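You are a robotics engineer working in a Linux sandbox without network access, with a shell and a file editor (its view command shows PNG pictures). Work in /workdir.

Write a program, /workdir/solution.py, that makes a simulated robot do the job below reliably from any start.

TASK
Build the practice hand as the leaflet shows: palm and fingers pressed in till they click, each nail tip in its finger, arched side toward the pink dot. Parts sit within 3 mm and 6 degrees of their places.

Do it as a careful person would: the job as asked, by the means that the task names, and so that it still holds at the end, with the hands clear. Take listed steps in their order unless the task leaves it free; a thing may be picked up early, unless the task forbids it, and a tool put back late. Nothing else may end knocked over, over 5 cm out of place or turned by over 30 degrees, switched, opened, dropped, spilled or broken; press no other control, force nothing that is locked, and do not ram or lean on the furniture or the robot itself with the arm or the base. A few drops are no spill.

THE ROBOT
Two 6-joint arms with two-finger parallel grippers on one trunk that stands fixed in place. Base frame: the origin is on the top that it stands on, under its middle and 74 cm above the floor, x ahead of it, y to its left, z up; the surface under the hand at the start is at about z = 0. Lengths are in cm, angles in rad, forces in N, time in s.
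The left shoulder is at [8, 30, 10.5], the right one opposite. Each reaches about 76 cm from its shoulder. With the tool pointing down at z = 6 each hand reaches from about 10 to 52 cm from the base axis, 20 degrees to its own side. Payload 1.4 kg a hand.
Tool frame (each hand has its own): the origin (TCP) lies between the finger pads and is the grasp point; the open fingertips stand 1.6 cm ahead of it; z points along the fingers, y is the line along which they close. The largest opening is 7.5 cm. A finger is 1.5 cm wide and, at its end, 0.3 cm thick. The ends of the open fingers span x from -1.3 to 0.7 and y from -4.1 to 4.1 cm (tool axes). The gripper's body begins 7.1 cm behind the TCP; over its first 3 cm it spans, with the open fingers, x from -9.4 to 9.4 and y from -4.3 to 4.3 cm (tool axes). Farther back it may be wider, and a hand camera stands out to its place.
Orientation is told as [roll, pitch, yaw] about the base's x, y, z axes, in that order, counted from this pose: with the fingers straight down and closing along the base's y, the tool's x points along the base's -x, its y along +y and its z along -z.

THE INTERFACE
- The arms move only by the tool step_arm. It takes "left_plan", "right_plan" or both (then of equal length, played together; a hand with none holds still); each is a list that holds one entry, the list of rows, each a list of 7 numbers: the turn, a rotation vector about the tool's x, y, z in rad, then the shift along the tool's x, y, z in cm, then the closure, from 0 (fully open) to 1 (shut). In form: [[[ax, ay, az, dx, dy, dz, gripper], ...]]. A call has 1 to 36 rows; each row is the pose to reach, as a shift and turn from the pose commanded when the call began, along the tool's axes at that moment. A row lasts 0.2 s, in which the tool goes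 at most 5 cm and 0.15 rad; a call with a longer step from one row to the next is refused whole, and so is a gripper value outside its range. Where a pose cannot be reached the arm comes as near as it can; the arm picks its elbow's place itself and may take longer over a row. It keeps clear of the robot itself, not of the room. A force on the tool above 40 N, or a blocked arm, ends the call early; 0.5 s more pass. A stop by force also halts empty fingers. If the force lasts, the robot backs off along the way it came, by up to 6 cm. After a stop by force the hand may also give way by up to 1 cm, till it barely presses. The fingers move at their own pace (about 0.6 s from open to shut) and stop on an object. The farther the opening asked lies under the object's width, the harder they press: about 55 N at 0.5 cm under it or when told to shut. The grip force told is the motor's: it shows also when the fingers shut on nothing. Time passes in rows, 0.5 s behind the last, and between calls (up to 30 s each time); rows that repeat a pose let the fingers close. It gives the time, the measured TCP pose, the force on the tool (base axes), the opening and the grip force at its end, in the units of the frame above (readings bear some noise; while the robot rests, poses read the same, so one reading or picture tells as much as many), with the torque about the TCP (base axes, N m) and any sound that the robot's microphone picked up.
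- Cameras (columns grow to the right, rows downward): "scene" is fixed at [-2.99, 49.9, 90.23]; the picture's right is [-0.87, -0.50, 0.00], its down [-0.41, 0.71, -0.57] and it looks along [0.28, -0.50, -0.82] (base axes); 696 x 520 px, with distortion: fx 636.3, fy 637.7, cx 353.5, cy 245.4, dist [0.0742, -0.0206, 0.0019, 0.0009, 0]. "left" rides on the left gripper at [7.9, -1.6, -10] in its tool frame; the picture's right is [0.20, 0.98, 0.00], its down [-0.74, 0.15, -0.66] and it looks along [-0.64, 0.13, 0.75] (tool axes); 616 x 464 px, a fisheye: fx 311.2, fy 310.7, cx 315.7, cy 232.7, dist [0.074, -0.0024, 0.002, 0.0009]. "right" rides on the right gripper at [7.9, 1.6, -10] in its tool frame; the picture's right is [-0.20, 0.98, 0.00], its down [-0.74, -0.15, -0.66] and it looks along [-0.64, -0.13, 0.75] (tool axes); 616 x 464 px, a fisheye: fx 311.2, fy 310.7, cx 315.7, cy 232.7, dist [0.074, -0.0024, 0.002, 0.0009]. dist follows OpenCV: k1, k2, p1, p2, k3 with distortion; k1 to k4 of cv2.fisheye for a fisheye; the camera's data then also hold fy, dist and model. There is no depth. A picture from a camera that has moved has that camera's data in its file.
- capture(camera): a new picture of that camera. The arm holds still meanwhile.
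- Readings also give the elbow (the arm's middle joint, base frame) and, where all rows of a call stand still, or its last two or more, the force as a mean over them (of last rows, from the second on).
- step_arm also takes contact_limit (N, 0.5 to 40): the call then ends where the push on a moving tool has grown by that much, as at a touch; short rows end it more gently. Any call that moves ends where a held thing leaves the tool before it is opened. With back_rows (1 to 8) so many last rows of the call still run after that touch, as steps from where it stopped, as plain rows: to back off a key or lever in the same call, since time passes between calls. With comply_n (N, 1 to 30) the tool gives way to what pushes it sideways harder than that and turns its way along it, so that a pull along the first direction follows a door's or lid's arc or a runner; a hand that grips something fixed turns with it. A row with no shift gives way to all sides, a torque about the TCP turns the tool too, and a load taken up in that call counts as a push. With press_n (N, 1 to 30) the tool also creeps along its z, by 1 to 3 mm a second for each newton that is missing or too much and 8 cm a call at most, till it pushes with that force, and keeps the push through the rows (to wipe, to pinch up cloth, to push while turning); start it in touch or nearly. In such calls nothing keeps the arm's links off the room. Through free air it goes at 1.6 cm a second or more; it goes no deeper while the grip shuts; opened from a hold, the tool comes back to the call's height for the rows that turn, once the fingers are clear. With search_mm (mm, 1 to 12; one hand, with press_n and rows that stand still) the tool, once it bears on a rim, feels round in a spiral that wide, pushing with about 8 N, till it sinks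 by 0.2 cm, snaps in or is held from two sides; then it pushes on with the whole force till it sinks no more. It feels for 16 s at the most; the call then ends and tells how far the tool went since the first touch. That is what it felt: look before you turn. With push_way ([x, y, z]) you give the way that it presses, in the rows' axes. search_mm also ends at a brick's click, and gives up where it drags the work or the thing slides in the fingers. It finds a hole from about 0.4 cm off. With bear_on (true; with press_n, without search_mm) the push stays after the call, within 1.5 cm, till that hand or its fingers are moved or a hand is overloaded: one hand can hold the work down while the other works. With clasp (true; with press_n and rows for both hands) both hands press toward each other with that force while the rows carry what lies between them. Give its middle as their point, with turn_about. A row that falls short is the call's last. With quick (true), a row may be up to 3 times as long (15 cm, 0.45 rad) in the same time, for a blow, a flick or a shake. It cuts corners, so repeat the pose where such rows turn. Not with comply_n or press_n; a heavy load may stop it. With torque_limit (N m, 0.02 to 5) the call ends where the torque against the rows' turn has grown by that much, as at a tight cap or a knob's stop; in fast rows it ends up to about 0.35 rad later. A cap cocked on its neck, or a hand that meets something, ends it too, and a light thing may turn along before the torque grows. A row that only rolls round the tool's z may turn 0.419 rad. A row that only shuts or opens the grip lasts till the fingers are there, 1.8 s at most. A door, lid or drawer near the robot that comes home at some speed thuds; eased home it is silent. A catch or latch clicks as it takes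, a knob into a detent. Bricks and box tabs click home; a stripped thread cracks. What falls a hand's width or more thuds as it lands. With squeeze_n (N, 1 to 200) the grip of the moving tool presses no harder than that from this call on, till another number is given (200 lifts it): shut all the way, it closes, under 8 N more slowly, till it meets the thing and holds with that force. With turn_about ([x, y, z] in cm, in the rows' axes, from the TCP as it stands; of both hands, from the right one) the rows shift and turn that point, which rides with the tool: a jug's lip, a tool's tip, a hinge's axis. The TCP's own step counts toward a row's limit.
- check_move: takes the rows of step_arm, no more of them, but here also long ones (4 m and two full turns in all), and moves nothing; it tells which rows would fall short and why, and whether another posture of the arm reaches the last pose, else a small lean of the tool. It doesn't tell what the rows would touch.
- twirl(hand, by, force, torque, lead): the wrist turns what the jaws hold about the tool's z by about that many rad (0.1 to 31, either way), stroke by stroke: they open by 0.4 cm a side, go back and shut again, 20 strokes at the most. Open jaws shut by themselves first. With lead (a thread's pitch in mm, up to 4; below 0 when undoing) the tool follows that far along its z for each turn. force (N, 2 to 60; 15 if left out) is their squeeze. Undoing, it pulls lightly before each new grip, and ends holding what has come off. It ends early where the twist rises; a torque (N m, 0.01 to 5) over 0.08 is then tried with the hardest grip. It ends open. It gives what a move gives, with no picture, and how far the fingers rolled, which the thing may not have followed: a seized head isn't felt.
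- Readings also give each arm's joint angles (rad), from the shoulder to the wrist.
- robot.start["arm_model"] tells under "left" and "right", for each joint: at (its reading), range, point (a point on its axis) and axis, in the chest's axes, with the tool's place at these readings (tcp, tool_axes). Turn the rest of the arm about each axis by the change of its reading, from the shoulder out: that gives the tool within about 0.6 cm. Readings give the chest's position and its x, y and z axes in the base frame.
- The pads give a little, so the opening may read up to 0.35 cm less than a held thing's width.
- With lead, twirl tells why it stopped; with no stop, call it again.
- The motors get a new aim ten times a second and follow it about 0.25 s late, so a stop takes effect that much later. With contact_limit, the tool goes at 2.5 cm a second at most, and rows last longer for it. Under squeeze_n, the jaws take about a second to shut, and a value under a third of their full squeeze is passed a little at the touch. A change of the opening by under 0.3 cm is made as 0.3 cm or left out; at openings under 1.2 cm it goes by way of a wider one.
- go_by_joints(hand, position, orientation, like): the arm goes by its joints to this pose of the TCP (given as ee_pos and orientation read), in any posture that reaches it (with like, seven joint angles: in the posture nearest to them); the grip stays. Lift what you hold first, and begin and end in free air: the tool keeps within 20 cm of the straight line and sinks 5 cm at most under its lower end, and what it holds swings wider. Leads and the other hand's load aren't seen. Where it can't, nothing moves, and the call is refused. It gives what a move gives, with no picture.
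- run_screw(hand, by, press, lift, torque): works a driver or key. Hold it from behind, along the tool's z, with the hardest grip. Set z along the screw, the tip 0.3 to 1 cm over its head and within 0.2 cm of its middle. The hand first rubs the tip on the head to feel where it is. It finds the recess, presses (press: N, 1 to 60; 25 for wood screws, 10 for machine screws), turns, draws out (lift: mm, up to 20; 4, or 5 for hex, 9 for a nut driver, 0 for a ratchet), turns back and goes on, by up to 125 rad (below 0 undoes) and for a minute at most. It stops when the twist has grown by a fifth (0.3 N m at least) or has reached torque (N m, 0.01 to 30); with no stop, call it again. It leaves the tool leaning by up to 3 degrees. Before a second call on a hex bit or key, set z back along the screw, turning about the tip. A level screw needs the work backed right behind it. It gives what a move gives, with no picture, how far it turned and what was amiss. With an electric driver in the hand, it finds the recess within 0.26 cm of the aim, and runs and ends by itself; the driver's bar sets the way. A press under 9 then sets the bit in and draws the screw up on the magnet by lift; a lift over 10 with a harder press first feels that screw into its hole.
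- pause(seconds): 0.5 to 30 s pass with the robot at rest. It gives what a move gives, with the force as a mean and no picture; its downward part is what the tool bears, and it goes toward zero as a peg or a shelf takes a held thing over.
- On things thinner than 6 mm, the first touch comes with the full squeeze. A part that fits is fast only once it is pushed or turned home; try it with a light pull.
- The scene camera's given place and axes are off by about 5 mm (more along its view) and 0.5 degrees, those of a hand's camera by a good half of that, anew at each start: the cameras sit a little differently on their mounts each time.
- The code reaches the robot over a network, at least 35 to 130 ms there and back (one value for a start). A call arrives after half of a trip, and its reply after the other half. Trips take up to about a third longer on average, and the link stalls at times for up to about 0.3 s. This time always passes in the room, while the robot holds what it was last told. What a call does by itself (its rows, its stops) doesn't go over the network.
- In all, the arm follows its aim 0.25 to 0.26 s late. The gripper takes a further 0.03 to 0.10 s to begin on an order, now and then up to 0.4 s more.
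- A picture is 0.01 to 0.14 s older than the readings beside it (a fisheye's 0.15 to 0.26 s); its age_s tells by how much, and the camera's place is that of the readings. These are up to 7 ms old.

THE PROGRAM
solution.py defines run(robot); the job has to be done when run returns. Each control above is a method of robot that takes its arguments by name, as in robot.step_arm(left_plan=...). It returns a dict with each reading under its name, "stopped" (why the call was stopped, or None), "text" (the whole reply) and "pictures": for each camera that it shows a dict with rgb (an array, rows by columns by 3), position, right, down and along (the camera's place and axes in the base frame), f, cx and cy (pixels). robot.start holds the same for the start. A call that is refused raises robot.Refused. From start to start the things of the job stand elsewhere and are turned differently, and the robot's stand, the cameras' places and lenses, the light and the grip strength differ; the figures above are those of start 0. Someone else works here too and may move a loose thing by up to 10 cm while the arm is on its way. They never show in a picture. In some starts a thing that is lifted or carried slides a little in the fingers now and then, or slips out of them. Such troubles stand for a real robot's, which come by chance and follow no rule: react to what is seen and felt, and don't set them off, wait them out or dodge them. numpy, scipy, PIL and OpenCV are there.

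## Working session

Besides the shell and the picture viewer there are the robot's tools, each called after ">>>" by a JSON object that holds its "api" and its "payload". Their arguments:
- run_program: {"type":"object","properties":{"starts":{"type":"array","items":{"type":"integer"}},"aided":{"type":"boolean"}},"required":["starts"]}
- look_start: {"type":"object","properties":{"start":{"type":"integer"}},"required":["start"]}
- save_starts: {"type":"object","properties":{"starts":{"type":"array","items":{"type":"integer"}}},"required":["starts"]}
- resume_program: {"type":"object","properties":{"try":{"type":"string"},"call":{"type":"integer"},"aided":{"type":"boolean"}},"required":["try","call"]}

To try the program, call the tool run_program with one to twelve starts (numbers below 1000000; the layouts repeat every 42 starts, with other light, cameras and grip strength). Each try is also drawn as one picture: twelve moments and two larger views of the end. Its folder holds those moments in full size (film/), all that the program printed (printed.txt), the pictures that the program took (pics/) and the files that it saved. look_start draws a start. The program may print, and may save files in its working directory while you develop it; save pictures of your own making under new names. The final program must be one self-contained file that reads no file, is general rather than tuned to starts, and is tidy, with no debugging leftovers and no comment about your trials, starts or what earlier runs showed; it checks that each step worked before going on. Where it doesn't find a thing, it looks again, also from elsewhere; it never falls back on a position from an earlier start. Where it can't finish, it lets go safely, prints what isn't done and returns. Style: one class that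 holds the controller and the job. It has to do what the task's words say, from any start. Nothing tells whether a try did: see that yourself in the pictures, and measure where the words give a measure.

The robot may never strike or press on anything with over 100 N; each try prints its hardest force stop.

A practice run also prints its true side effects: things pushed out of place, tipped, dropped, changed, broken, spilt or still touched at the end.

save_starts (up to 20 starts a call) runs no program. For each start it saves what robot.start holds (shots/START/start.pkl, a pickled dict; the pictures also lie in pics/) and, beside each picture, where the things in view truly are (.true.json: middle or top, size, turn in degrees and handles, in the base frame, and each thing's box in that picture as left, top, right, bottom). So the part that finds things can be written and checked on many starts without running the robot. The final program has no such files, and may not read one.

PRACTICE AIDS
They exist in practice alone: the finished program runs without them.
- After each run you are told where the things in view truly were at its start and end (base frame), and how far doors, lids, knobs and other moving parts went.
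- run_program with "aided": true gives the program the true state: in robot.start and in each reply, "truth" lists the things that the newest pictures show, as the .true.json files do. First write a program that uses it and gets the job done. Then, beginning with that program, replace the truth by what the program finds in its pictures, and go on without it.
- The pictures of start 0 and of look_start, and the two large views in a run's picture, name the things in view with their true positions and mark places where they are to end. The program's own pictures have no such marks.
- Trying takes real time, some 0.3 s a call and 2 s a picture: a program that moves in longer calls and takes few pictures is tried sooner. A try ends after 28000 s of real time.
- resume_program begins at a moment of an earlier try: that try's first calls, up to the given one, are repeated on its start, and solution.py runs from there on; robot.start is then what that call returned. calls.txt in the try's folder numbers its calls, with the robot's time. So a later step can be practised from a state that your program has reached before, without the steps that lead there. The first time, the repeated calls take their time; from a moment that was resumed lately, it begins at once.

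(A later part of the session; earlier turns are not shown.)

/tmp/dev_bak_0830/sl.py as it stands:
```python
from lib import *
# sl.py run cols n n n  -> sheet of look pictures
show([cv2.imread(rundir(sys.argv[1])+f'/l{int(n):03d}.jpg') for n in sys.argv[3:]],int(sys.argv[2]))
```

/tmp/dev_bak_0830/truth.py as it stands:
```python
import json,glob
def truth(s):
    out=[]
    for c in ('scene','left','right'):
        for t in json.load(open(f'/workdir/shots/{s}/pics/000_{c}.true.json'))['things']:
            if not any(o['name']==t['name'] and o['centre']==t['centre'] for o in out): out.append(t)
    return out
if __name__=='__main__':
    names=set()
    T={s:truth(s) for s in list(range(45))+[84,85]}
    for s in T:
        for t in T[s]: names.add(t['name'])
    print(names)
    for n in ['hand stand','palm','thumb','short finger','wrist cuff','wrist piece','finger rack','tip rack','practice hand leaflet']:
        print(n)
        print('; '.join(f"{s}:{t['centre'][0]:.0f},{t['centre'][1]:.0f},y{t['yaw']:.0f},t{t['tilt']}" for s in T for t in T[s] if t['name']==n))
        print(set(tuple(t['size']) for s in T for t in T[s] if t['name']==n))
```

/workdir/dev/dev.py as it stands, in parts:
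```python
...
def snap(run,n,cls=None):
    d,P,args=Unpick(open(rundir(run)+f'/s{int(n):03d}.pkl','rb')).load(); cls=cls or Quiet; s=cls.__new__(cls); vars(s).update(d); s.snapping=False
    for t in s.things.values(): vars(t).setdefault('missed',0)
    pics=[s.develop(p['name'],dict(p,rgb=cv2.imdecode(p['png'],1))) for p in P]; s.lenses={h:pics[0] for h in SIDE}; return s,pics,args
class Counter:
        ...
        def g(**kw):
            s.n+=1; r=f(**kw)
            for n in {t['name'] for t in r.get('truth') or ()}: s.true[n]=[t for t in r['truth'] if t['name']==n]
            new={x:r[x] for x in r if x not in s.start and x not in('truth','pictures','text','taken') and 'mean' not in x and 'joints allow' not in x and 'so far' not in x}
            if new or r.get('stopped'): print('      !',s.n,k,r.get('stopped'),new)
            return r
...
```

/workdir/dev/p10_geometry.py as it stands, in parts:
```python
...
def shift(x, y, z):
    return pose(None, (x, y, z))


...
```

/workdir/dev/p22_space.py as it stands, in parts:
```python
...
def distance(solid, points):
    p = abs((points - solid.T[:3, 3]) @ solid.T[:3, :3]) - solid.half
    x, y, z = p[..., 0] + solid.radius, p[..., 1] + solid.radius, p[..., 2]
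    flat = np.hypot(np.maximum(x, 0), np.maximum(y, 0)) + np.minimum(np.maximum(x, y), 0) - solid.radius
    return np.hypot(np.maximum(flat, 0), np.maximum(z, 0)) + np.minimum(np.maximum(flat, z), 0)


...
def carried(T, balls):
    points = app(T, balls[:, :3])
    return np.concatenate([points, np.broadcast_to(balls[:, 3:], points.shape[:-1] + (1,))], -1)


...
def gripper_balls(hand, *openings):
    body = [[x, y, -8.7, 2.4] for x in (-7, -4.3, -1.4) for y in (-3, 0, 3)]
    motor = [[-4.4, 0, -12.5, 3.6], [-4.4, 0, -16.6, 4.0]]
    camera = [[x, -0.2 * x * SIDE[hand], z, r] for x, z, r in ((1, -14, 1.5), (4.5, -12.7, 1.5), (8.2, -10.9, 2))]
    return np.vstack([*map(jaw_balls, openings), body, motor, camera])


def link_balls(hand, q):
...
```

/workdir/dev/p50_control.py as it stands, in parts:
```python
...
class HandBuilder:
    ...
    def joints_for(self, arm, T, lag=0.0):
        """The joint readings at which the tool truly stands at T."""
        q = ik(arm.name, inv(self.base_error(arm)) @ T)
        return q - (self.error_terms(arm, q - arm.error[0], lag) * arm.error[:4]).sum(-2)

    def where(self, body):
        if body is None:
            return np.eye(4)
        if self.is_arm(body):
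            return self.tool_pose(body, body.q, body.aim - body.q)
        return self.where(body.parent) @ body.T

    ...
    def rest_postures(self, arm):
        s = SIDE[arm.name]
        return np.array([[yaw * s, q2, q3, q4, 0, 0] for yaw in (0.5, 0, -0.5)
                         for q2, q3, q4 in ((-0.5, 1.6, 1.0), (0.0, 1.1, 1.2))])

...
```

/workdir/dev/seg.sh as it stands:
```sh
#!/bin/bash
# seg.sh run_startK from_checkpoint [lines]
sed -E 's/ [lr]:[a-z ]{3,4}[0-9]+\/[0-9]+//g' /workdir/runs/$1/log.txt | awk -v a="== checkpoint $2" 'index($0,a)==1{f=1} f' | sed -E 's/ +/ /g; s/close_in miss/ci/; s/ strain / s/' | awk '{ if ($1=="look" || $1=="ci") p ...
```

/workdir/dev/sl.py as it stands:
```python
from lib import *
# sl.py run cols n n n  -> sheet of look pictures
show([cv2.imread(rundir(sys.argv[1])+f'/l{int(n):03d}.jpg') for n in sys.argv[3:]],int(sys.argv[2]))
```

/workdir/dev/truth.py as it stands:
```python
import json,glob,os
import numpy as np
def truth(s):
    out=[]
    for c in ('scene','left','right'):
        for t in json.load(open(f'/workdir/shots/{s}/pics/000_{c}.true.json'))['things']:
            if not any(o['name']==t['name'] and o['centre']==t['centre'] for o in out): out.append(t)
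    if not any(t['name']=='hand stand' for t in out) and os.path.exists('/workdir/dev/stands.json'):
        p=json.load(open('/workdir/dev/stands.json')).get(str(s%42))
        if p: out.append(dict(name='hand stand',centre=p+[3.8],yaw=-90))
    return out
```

```bash
cd /workdir/dev; awk '/pick purple nail right 11.1/{f=1} f' ../runs/040_start164/log.txt | sed -E 's/ [lr]:[a-z ]{3,4}[0-9]+\/[0-9]+//g; s/ +/ /g' | head -24 | cut -c1-220; cat > e1.py <<'E'
from dev import *
def nom(a,q): return np.concatenate([carried(fk(a.name,q),gripper_balls(a.name,a.opening)),link_balls(a.name,q)],-2)
s,pics,args=snap('040_start164',113); arm=s.arms['left']; o=s.arms['right']; T=s.where(arm); print(o.q,s.rest_postures(o)[0])
for d in (2,2.9,4):
    q=s.joints_for(arm,T@shift(0,0,d))
    for B in (s.arm_balls,nom):
        b,ob=B(arm,q),B(o,o.q); g=cdist(b[:,:3],ob[:,:3])-b[:,3:]-ob[:,3]; i,j=np.unravel_index(g.argmin(),g.shape); print(d,'other %.1f'%g.min(),i-JAW_BALLS,j-JAW_BALLS-BODY_BALLS,b[i],ob[j],'keep',[round((distance(f,b[:-LINK_BALLS,:3])-b[:-LINK_BALLS,3]).min(),1) for f in KEEP_OUT])
E
python e1.py; python sl.py 040_start164 3 113 120 121
```

```text
pick purple nail right 11.1 tool z [ 0. -0.174 -0.985] y [-1. 0. 0.]
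 look 120 tip ra q0.75 try0 strain 3
 close_in miss 2.2 [-0.321 -0.13 -0.591]
 close_in miss 0 [-0.038 0.447 -0.212]
 grasp width 0.94 1.0
 look 121 purple q0.55 try8 strain 1
held inf 7.8
 ! 711 step_arm stopped in row 15 (right hand): the held thing left the tool; the commanded pose is now the measured one {'heard': 'thud, thud, thud', 'stopped in row 15 (right hand)': 'the held thing left the tool; the 
purple nail: the purple nail slipped out of the right hand
 search 122 
 search 123 purpl-1.7/53,1.7/53
 search 124 
 search 125 
 search 126 
 search 127 
 search 128 
 search 129 
 search 130 purpl-1.9/56,1.9/56
 search 131 
 search 132 
 search 133 
 search 134 purpl+2.2/71,2.1/69
 search 135 purpl+2.3/76,2.3/76
 look 136 purple q0.76 try0 strain 0
[-0.499 -0.502  1.607  0.997  0.     0.001] [-0.5 -0.5  1.6  1.   0.   0. ]
2 other 2.9 -8 1 [ 10.352 -22.972  15.863   1.25 ] [  5.135 -29.772  15.052   4.5  ] keep [np.float64(7.6), np.float64(10.4), np.float64(1.1), np.float64(25.2)]
2 other 2.0 -8 1 [  9.458 -23.597  17.859   1.25 ] [  5.526 -29.741  15.129   4.5  ] keep [np.float64(7.5), np.float64(10.5), np.float64(0.8), np.float64(26.4)]
2.9 other 2.3 -8 1 [ 10.283 -23.547  15.174   1.25 ] [  5.135 -29.772  15.052   4.5  ] keep [np.float64(7.9), np.float64(10.5), np.float64(0.9), np.float64(25.7)]
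2.9 other 1.3 -8 1 [  9.373 -24.184  17.196   1.25 ] [  5.526 -29.741  15.129   4.5  ] keep [np.float64(7.8), np.float64(10.6), np.float64(0.5), np.float64(26.9)]
4 other 1.7 -8 0 [ 10.198 -24.249  14.331   1.25 ] [  7.411 -30.964  10.439   5.3  ] keep [np.float64(8.2), np.float64(10.7), np.float64(0.5), np.float64(26.3)]
4 other 0.5 -8 1 [  9.271 -24.902  16.385   1.25 ] [  5.526 -29.741  15.129   4.5  ] keep [np.float64(8.2), np.float64(10.8), np.float64(0.3), np.float64(27.5)]
```

View /workdir/out/a.png

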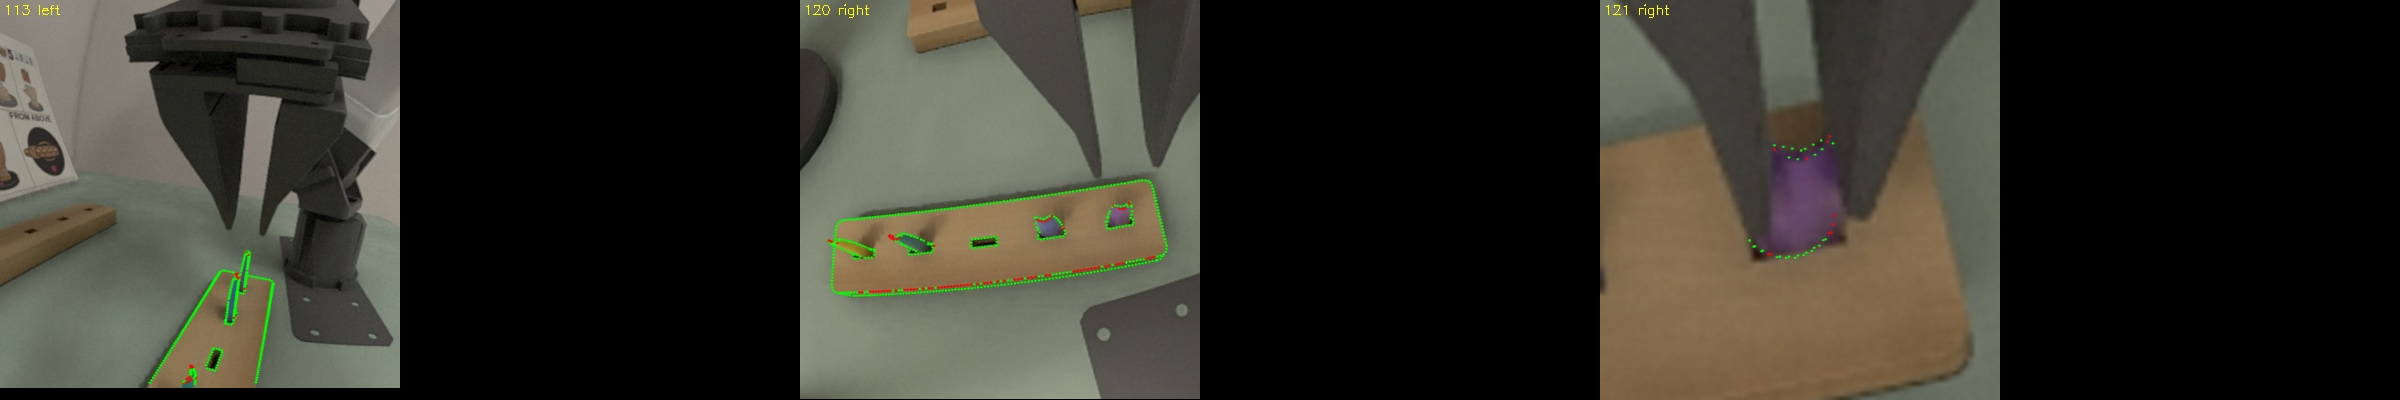

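```bash
cd /workdir/dev
W=170 ./seg.sh 040_start166 survey 30; W=300 ./seg.sh 040_start156 survey 8;  W=300 ./seg.sh 040_start163 survey 8
```

```text
== checkpoint survey: call 76 t=155
errors stand:1.1,19 leafl:2.9,1 finge:1.7,1 tip r:0.6,1 cuff:0.4,1 wrist:1.0,4 palm:0.6,2 thumb:1.7,170 short:1.2,2
 search 22 cuff+2.4/79,2.4/79
 look 23 cuff q0.79 try0 s1;pick cuff left 1.3 tool z [-0.5 0. -0.866] y [ 0. -1. 0.]
 look 24 cuff q0.78 try0 s2; ci 2.2 [-0.171 -1.156 -1.407]; ci 0 [0.551 0.255 0.105]; grasp width 4.71 4.76
 look 25 cuff q0.79 try0 s2;held 1.0 False
 look 26 cuff q0.79 try0 s6; look 27 cuff q0.80 try0 s6; peck 0 miss ( -0.2 1.4 0.6| 0.3 0.1 0.1) off ( -0.1 0.7 4.7| 0.2 0.0 -0.0)
 look 28 cuff q0.79 try0 s6; peck 1 miss ( -1.6 -0.4 6.5|-0.5 -0.1 0.1) off ( -1.2 -0.7 -0.1|-0.5 -0.3 -0.4)
 look 29 cuff q0.79 try0 s5; peck 2 miss ( -0.2 -0.8 6.5|-0.0 0.0 -0.1) off ( -0.4 -0.6 -0.2|-0.0 0.1 -0.1)
 look 30 cuff q0.79 try0 s2; peck 3 miss ( 1.4 -0.4 6.3|-0.2 -0.5 0.0) off ( 1.5 -0.4 -0.2|-0.2 -0.4 -0.1)
 look 31 cuff q0.80 try0 s4; peck 4 miss ( -0.4 0.6 6.2|-0.3 -0.3 0.1) off ( -0.9 0.3 -0.2|-0.3 -0.2 -0.2)
 look 32 cuff q0.80 try0 s9; peck 5 miss ( -0.0 -0.4 6.6|-0.2 -0.2 -0.1) off ( 0.4 -0.4 -0.0|-0.2 -0.3 -0.0)
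 look 33 cuff q0.80 try0 s3; peck 6 miss ( 1.0 0.3 6.2|-0.3 -0.3 -0.2) off ( 0.9 1.2 -0.2|-0.4 -0.3 -0.1)
 look 34 cuff q0.80 try0 s8; peck 7 miss ( -1.3 1.1 6.3|-0.3 -0.0 -0.0) off ( -1.5 -0.1 -0.2|-0.3 -0.1 -0.2)
 look 35 cuff q0.80 try0 s5; peck 8 miss ( 0.2 -0.3 6.4|-0.2 -0.4 -0.1) off ( 1.2 0.4 -0.2|-0.1 -0.4 -0.1)
 look 36 cuff q0.80 try0 s9; peck 9 miss ( 0.5 0.3 6.4|-0.4 -0.3 0.1) off ( -0.6 0.5 -0.2|-0.3 -0.3 -0.1)
cuff: the cuff doesn't go into its place
held 2.4 False
 look 37 cuff q0.77 try0 s8; look 38 cuff q0.77 try0 s6; peck 0 miss ( -1.6 -0.7 -0.5| 0.1 0.2 0.1) off ( -1.4 -0.7 3.4| 0.1 0.1 0.0)
 look 39 cuff q0.77 try0 s5; peck 1 miss ( 0.4 1.1 5.9|-0.2 -0.4 -0.1) off ( 0.6 0.8 -0.5|-0.3 -0.4 -0.2)
 look 40 cuff q0.77 try0 s4; peck 2 miss ( 0.3 0.7 6.0|-0.3 -0.0 -0.1) off ( 0.5 0.7 -0.5|-0.2 0.0 0.0)
 look 41 cuff q0.78 try0 s7; peck 3 miss ( -0.5 -1.0 6.3|-0.3 0.1 0.2) off ( -0.8 -0.9 -0.2|-0.3 0.1 0.3)
 look 42 cuff q0.77 try0 s3; peck 4 miss ( -0.7 0.6 6.3|-0.0 -0.1 0.0) off ( -1.2 0.7 -0.2| 0.1 -0.0 -0.0)
 look 43 cuff q0.77 try0 s1; peck 5 miss ( -0.3 -1.7 6.2|-0.1 0.1 -0.0) off ( 0.4 -2.1 -0.3|-0.2 0.0 -0.0)
 look 44 cuff q0.77 try0 s8; peck 6 miss ( 0.9 1.6 6.3|-0.2 -0.2 0.0) off ( 0.8 2.1 -0.3|-0.3 -0.2 -0.1)
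 look 45 cuff q0.78 try0 s5; peck 7 miss ( 1.2 -1.4 5.8|-0.2 0.0 -0.0) off ( 0.8 -2.0 -0.5|-0.1 -0.0 -0.1)
 look 46 cuff q0.77 try0 s4; peck 8 miss ( -0.1 -0.6 6.3|-0.2 -0.1 0.0) off ( 0.8 -0.3 -0.3|-0.3 -0.1 -0.1)
 look 47 cuff q0.77 try0 s3; peck 9 miss ( -0.3 1.4 6.1|-0.3 -0.1 0.1) off ( -1.7 1.8 -0.3|-0.4 -0.1 0.2)
cuff: the cuff doesn't go into its place
held 3.8 False
== checkpoint survey: call 61 t=113
errors stand:1.9,2 leafl:1.8,2 finge:2.0,2 tip r:1.6,2 cuff:1.4,2 wrist:2.3,2 palm:1.8,2 thumb:1.9,6 short:1.2,3
 search 18 cuff+2.5/80,2.4/80
 look 19 cuff q0.80 try0 s2;pick cuff right 1.3 tool z [-0.259 0. -0.966] y [ 0. -1. 0.]
 look 20 cuff q0.77 try0 s7; ci 2.2 [ 0.797 -1.03 0.641]; ci 0 [ 0.057 -1.267 -0.456]; grasp width 0.06 4.76
cuff: the jaws didn't close on the cuff
 search 21 
 search 22 cuff+2.4/80,2.4/80
== checkpoint survey: call 62 t=118
errors stand:0.1,0 finge:0.2,0 tip r:0.2,1 cuff:0.3,1 wrist:0.2,1 palm:0.5,1 thumb:0.1,3 short:0.2,3
 search 20 cuff+2.4/80,2.4/80
 look 21 cuff q0.80 try0 s2;pick cuff right 1.4 tool z [ 0.259 0. -0.966] y [0. 1. 0.]
 look 22 cuff q0.72 try0 s6; ci 2.2 [1.056 1.012 0.31 ]; ci 0 [ 0.157 1.104 -1.324]; grasp width 0.0 4.76
cuff: the jaws didn't close on the cuff
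 search 23 cuff+2.4/80,2.4/80
 look 24 cuff q0.80 try0 s1;pick cuff left 1.3 tool z [ 0.259 0. -0.966] y [0. 1. 0.]
```

```bash
cd /workdir; ls dev | head -100; wc -l dev/p*.py
```

```text
__pycache__
a1.py
a2.py
b1.py
b2.py
b3.py
bl.sh
blind.py
build.py
c1.py
c2.py
c3.py
cams.pkl
col.py
ctl.py
dev.py
e.py
e1.py
e2.py
e3.py
ed.py
expl.py
f1.py
f2.py
g1.py
g2.py
g3.py
k0.py
kin.py
kin_old.py
leaf.py
lg.py
lib.py
lp.sh
m_fing.py
m_palm.py
m_palm2.py
m_rest.py
mock.py
models.py
mv.py
n1.py
n2.py
nl.py
ntl.py
nz.py
old034
old039
p10_geometry.py
p20_shapes.py
p22_space.py
p25_parts.py
p30_vision.py
p35_search.py
p50_control.py
p55_look.py
p57_find.py
p60_plan.py
p70_hands.py
p80_job.py
palm.pkl
pk.py
provoke.py
q1.py
qs.py
r1.py
rel.py
rl.py
roll.py
rs.py
s1.py
seg.sh
sf.py
sheet.py
short.pkl
sl.py
sol_v1.py
sol_v2.py
stands.json
t1.py
t2.py
t3.py
t_find.py
t_plan.py
thumb.pkl
tl.py
truth.py
v1.py
v2.py
v3.py
v4.py
vis.py
vs.py
vt.py
vz.py
w1.py
whole.py
why.py
x_collide.py
yw.py
   242 dev/p10_geometry.py
    86 dev/p20_shapes.py
   152 dev/p22_space.py
   191 dev/p25_parts.py
   202 dev/p30_vision.py
    70 dev/p35_search.py
   432 dev/p50_control.py
   154 dev/p55_look.py
   203 dev/p57_find.py
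   219 dev/p60_plan.py
   337 dev/p70_hands.py
    77 dev/p80_job.py
    13 dev/pk.py
    17 dev/provoke.py
  2395 total
```

```bash
cd /workdir/dev; cat p57_find.py p35_search.py
```

```text
    # ------------------------------------------------------------ finding

    def hidden(self, pic, points, near, support=None):
        """Pixels of points, and which of them are out of sight, far off or over 14 cm from `near`."""
        eye = self.where(self.cameras[pic["name"]])
        balls = [self.arm_balls(arm, arm.q)[:JAW_BALLS if arm.name == pic["name"] else None] for arm in self.arms.values()]
        balls += [carried(self.where(t), t.kind.balls) for t in self.found() if t is not support] + [filled(ROBOT_BODY)]
        balls = carried(inv(eye), np.vstack(balls) + [0, 0, 0, 0.35]).astype(np.float32)
        local = app(inv(eye), points).astype(np.float32)
        pixels = project(pic, local)
        hidden = ~in_picture(pic, pixels) | (local[:, 2] < 1) | (norm(local) > 2 * eye[2, 3])
        if near is not None:
            hidden |= norm((points - near)[:, :2]) > 14
        if support is not None:
            hidden |= distance(placed(support.kind.prisms, self.where(support))[0], points) > 4
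        for k in np.array_split(np.flatnonzero(~hidden), 20):
            hidden[k] = behind_balls(local[k], balls)
        return pixels, hidden

    def flattened(self, pic, near, support):
        """A picture laid flat on the table or on a support's top: the height, the colours and which cells show."""
        level = 0.0 if support is None else 2 * support.kind.prisms[0].half[2]
        pixels, hidden = self.hidden(pic, np.stack(grid(TABLE_X, TABLE_Y, [level]), -1), near, support)
        shape = len(TABLE_X), len(TABLE_Y)
        return level, sample(pic["soft"], pixels.reshape(*shape, 2)), ~hidden.reshape(shape)

    def supports(self):
        return [thing for thing in self.found() if thing.name in SUPPORTS]

    def lay_found(self, thing, T, far, turned):
        solids = [placed(support.kind.prisms, self.where(support))[0] for support in self.supports()]
        leaning = thing.fell and gap_to_prisms(carried(T, thing.kind.balls), solids) < 0.4
        self.lay(thing, T, far, turned, 0.01 if thing.kind.slot is None else 2.5 * turned, 0.15 if leaning else 0.004)
        thing.may_have_rolled = thing.kind.rolls

    def toward_dot(self, pic, T):
        """Turns a pose of the stand to where its pink dot shows; None if it doesn't."""
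        poses = T @ pose(rz(np.radians(range(0, 360, 3))))
        points = app(inv(self.where(self.cameras[pic["name"]])) @ poses, oval(0.5, 0.9, 1.37, 0, -4.42, 8))
        pink = likeness(sample(pic["soft"], project(pic, points)), PINK).mean(1)
        return poses[pink.argmax()] if pink.max() > 0.4 else None

    def search(self, pic, things, near=None):
        """Looks for things on the table in a picture, all over it or within 14 cm of a point.

        Earlier finds vie with the new ones, unless the picture shows their place from near by.
        """
        self.snapshot([pic], things, near, None)  # DEV
        eye, finds = self.where(self.cameras[pic["name"]])[:3, 3], []
        before = [thing.T if thing.parent is None else None for thing in things]
        for thing in things:
            thing.T, thing.sure = None, False
        maps = [self.flattened(pic, near, support) for support in [None] + self.supports() * any(t.fell for t in things)]
        for thing, last in zip(things, before):
            if last is not None and (near is None or self.hidden(pic, app(last, thing.kind.balls[:, :3]), near)[1].mean() > 0.3):
                finds.append((thing.merit * (near is None), 1.0, thing, last))
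            tried = []
            for level, colours, shown in maps if thing.fell else maps[:1]:
                signs = (evidence(colours, thing.kind.tone) * shown).astype(np.float32)
                tried += [(score, shift(0, 0, level) @ T) for score, T in candidates(signs, thing.kind, eye - level * Z)]
            for score, T in [(score, self.toward_dot(pic, T)) for score, T in tried[:3]] if thing.name == "stand" else tried:
                if T is not None:
                    self.lay_found(thing, T, 0.3, 0.12)
                    family = self.family(thing)
                    fit = self.match([pic], family)
                    quality = np.mean([self.quality(fit, thing), self.quality(fit, *family)])
                    finds.append((score + 2 * quality, quality, thing, T @ nudge(fit.change[thing.slot])))
            thing.T = None
        for merit, quality, thing, T in sorted(finds, key=lambda find: -find[0]):
            taken = [s for other in self.found() for s in placed(other.kind.prisms, self.where(other))]
            if thing.T is None and quality > 0.58 and gap_to_prisms(carried(T, thing.kind.balls), taken) > -0.4:
                self.lay_found(thing, T, 0.4, 0.05)
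                thing.merit = merit
        self.searched(pic, things, finds)  # DEV

    def search_leaflet(self, pic):
        """The leaflet is a printed sheet that leans back from an edge with bare table before it."""
        light, green = np.log(pic["soft"].mean(-1) + 15), greenness(pic["soft"])
        printed = cv2.blur((abs(cv2.GaussianBlur(light, (0, 0), 2.5) - light) > 0.1).astype(np.float32), (31, 31))
        signs = np.dstack([(1 - green) * np.clip(15 * printed - 0.3, -0.3, 1) - green, green]).astype(np.float32)
        x, up = grid(np.linspace(-20, 20, 7), [0.8, 4, 9, 15])
        sheet = np.c_[x, np.outer(up, [np.sin(0.47), np.cos(0.47)])]
        border = np.vstack([np.c_[np.linspace(-21, 21, 12), np.full(12, -1.0), np.zeros(12)],
                            [[x, y, 0] for x in (-22.5, 22.5) for y in (0, 1, 2)]])
        into, best = inv(self.where(self.cameras[pic["name"]])), np.array([54, 0, -np.pi / 2])
        for spans, counts in (([21, 45, 0.9], (29, 37, 25)), ([2, 4, 0.1], (11, 11, 11))):
            places = best + np.stack(grid(*[np.linspace(-span, span, n) for span, n in zip(spans, counts)]), -1)
            poses, scores = pose(rz(places[:, 2]), places * [1, 1, 0]), 0
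            for layer, points in enumerate((sheet, border)):
                pixels = project(pic, app(into @ poses, points))
                scores = scores + (sample(signs, pixels)[..., layer] * in_picture(pic, pixels)).mean(1)
            best = places[scores.argmax()]
        return scores.max(), poses[scores.argmax()]

    def find_leaflet(self):
        best = (0.0, shift(54, -15, 0) @ pose(rz(-np.pi / 2)))
        for arm in [self.arms["right"], self.arms["left"]] * 2:
            points = app(best[1], np.stack(grid([-23, -10, 10, 23], [0], [0, 10]), -1))
            if self.watch(arm, points, (32, 48), (0.3, 0.9), prefer=lambda ways: -ways @ best[1][:3, 1]):
                self.settle()
                pic = self.capture(arm.name)
                best = max(best, self.search_leaflet(pic), key=lambda find: find[0])
                self.leaflet_seen(pic, best)  # DEV
            self.park(arm)
            if best[0] > 1.6:
                break
        if best[0] > 1.2:
            self.lay(self.things["leaflet"], best[1], 1.0, 0.04)
            self.unseen = [s for s in self.unseen if s is not LEAFLET_ZONE]

    def look_at(self, points, reach, dips, ignore=(), prefer=None):
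        """A picture of some points by the nearest free hand that can see them; None if none can."""
        for arm in sorted(self.arms.values(), key=lambda arm: norm(points.mean(0) - shoulder(arm.name))):
            if arm.held is None:
                self.park(self.other(arm))
                self.ready_jaws(arm, max(arm.opening, 3.0))
                if self.watch(arm, points, reach, dips, ignore, prefer=prefer):
                    self.settle()
                    return self.capture(arm.name)
        return None

    def hunt(self, things, first):
        """Looks over the table from one place after another, beginning near a point, till things are found."""
        spots = sorted(np.stack(grid([14.0, 34, 54], [-36.0, -12, 12, 36], [0]), -1), key=lambda spot: norm(spot - first))
        for spot in [first * [1, 1, 0]] + spots * 2:
            missing = [thing for thing in things if thing.T is None]
            pic = missing and self.look_at(spot + oval(10, 10, 0, count=8), (26, 36), (0.8, 1.5))
            missing += [t for t in self.found() if t.parent is None and not t.sure and t.kind.tone != GREY
                        and any(t.kind.tone == lost.kind.tone for lost in missing)]
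            for group in ([t for t in missing if not t.kind.holds], [t for t in missing if t.kind.holds]):
                if pic and group:
                    self.search(pic, group)

    def locate(self, part):
        """Makes sure of a part's place from near by, and hunts for it if it isn't there."""
        def there(pic):
            return (self.is_found(part) and (part is root or self.recognise([pic], root, self.family(root), SLIGHT))
                    and self.recognise([pic], part, self.family(part), SLIGHT, [JARRED] * 12 * (part is not root)))

        for attempt in range(6):
            root = part.parent or part
            if not self.is_found(root):
                self.hunt([root], root.last)
            if not self.is_found(root):
                break
            root.last = self.where(root)[:3, 3]
            pic = self.look_at(app(self.where(part), part.kind.balls[:, :3]), (16, 24 + 3 * attempt),
                               (0.6, 1.4) if part is root else (0.35, 0.8), self.family(part))
            if pic is None:
                continue
            if part is root or not there(pic):
                twins = [t for t in self.found() if t.parent is None and t is not root and t.kind.slot is not None]
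                self.search(pic, [root] + twins * (root.kind.slot is not None), root.last)
                if not there(pic):
                    if attempt >= 2 and part is not root and self.is_found(part):
                        self.lose(part)
                    continue
            root.sure = True
            return self.check_roll(part)
        raise Trouble(f"the {part.name} wasn't found", 5)

    def calibrate_arm(self, arm):
        """Learns an arm's errors by looking at the stand from several sides."""
        stand, sides = self.things["stand"], []
        for _ in range(9):
            points = app(self.where(stand), np.vstack([oval(6, 6, 1, count=8), [[0, 0, 7], [0, -4.4, 1.5]]]))
            if len(sides) < 5 and self.watch(arm, points, (20, 30), (0.5, 1.4), [stand], prefer=lambda ways: 2 * np.min(
                    [norm(ways - side) for side in sides or [-Z]], 0)):
                self.settle()
                pic = self.capture(arm.name)
                self.snapshot([pic], stand, [], 'cal'); self.shots += 1  # DEV
                fit = self.match([pic], [stand])
                self.correct(fit.change)
                again = self.match([pic], [stand], fit.change)
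                print('   cal', arm.name, '%.2f %.0f' % (self.quality(again, stand), again.strain))  # DEV
                if self.quality(again, stand) > 0.6:
                    self.accept(again)
                    sides.append(unit(self.where(self.cameras[arm.name])[:3, 3] - points.mean(0)))
                else:
                    self.correct(-fit.change)
        self.park(arm)

    def survey(self):
        """Calibrates the cameras and the arms, and finds all the things."""
        for hand in SIDE:
            self.balance(self.develop(hand, self.lenses[hand]))
        self.follow({hand: np.vstack([self.line(arm, shift(-3, 0, 5) @ self.where(arm)), self.rest_postures(arm)[0]])
                     for hand, arm in self.arms.items()})
        self.calibrate_cameras()
        stand = self.things["stand"]
        self.hunt([stand], np.array([32.0, 8, 0]))
        if stand.T is None:
            raise Trouble("the stand wasn't found")
        self.lay(stand, stand.T, 2.5, 0.08)
        self.unseen = [LOW_THINGS, LEAFLET_ZONE, *placed([BACK_WALL], stand.T)]
        for arm in self.arms.values():
            self.park(self.other(arm))
            self.calibrate_arm(arm)
        stand.sure = True
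        self.find_leaflet()
        self.hunt([thing for thing in self.things.values() if thing.parent is None and thing.name != "leaflet"], stand.T[:3, 3])
        self.unseen = [s for s in self.unseen if s is not LOW_THINGS]


# ---------------------------------------------------------------- searching pictures
# A picture is laid flat on the table, and the shadow that a shape would cast from the camera is slid over it.

CELL = 1 / 3
TABLE_X, TABLE_Y = np.arange(-2, 76, CELL), np.arange(-51, 58, CELL)


def greenness(rgb):
    red, yellow = np.moveaxis(chroma(rgb), -1, 0)
    return np.clip((-red - 0.035) / 0.05, 0, 1) * (abs(yellow) < 0.25)


def evidence(rgb, tone):
    """Up to 1 where colours speak for a thing of a tone, and -1 where they show the bare table."""
    green = greenness(rgb)
    if tone == GREY:
        return np.clip((90 - rgb.mean(-1)) / 20, 0, 1) * (norm(chroma(rgb)) < 0.25) * (1 - green) - green
    nearest = norm(chroma(rgb)[..., None, :] - TONES).argmin(-1) == tone
    like = likeness(rgb, tone) * (0.6 + 0.4 * nearest)
    return like - green * (1 - like)


def cloud(mesh, tone):
    """Points all over the faces of a mesh that have a tone."""
    rng, faces = np.random.default_rng(0), mesh.corners[mesh.faces[np.unique(mesh.sides[mesh.tones == tone])]]
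    areas = norm(np.cross(faces[:, 1] - faces[:, 0], faces[:, 2] - faces[:, 0])) / 2
    k = rng.choice(len(faces), int(22 * areas.sum()), p=areas / areas.sum())
    return np.einsum("ni,nij->nj", rng.dirichlet([1, 1, 1], len(k)), faces[k])


def shadow_score(signs, points, eye, seed, reach):
    """Slides the shadow of points, set about a cell, over a map of evidence: the best score and cell."""
    points = points + [TABLE_X[seed[0]], TABLE_Y[seed[1]], 0]
    flat = eye[:2] + (points[:, :2] - eye[:2]) * eye[2] / np.maximum(eye[2] - points[:, 2:], 3)
    cells = np.rint((flat - [TABLE_X[0], TABLE_Y[0]]) / CELL).astype(int)
    low, size = cells.min(0) - 4, np.ptp(cells, axis=0) + 9
    shadow = np.zeros(size, np.float32)
    shadow[tuple((cells - low).T)] = 1
    shadow = cv2.morphologyEx(shadow, cv2.MORPH_CLOSE, np.ones((3, 3)))
    band = cv2.dilate(shadow, np.ones((7, 7))) - cv2.dilate(shadow, np.ones((3, 3)))
    shadow = cv2.blur(shadow, (3, 3)) * shadow
    window = cv2.warpAffine(signs, np.c_[np.eye(2), reach - low[::-1]], (size[::-1] + 2 * reach).tolist())
    scores = (cv2.matchTemplate(window, shadow, cv2.TM_CCORR) / shadow.sum()
              - 0.7 * cv2.matchTemplate(np.maximum(window, 0), band, cv2.TM_CCORR) / band.sum())
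    return scores.max(), seed + np.unravel_index(scores.argmax(), scores.shape) - reach


def candidates(signs, kind, eye):
    """Scores and poses at which a thing may lie, by a map of evidence."""
    points = cloud(kind.mesh, kind.tone)
    middle, size = points.mean(0), np.ptp(points, axis=0).max()
    mass = cv2.GaussianBlur(np.maximum(signs, 0), (0, 0), size / 5 / CELL)
    least, yaws, found = 0.15 * len(points) / 22 / size ** 2, np.radians(range(0, 360, 10)), []
    for _ in range(7):
        seed = np.array(np.unravel_index(mass.argmax(), mass.shape))
        if mass.max() < least:
            break
        cv2.circle(mass, seed[::-1].tolist(), int(0.6 * size / CELL), 0, -1)
        for rest in kind.rests:
            poses = pose(rz(yaws)) @ shift(*-app(rest, middle)[:2], 0) @ rest
            tried = [shadow_score(signs, app(T, points), eye, seed, int((2 + 0.3 * size) / CELL)) for T in poses]
            scores = np.array([score for score, _ in tried])
            peaks = np.flatnonzero(scores >= np.max([np.roll(scores, k) for k in range(-4, 5)], 0))
            found += [(scores[k], shift(*(tried[k][1] * CELL + [TABLE_X[0], TABLE_Y[0]]), 0) @ poses[k]) for k in peaks]
            if scores.max() < 0.2:
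                break
    best = max([score for score, _ in found], default=0)
    return sorted([find for find in found if find[0] > max(0.35, best - 0.2)], key=lambda find: -find[0])[:32]
```

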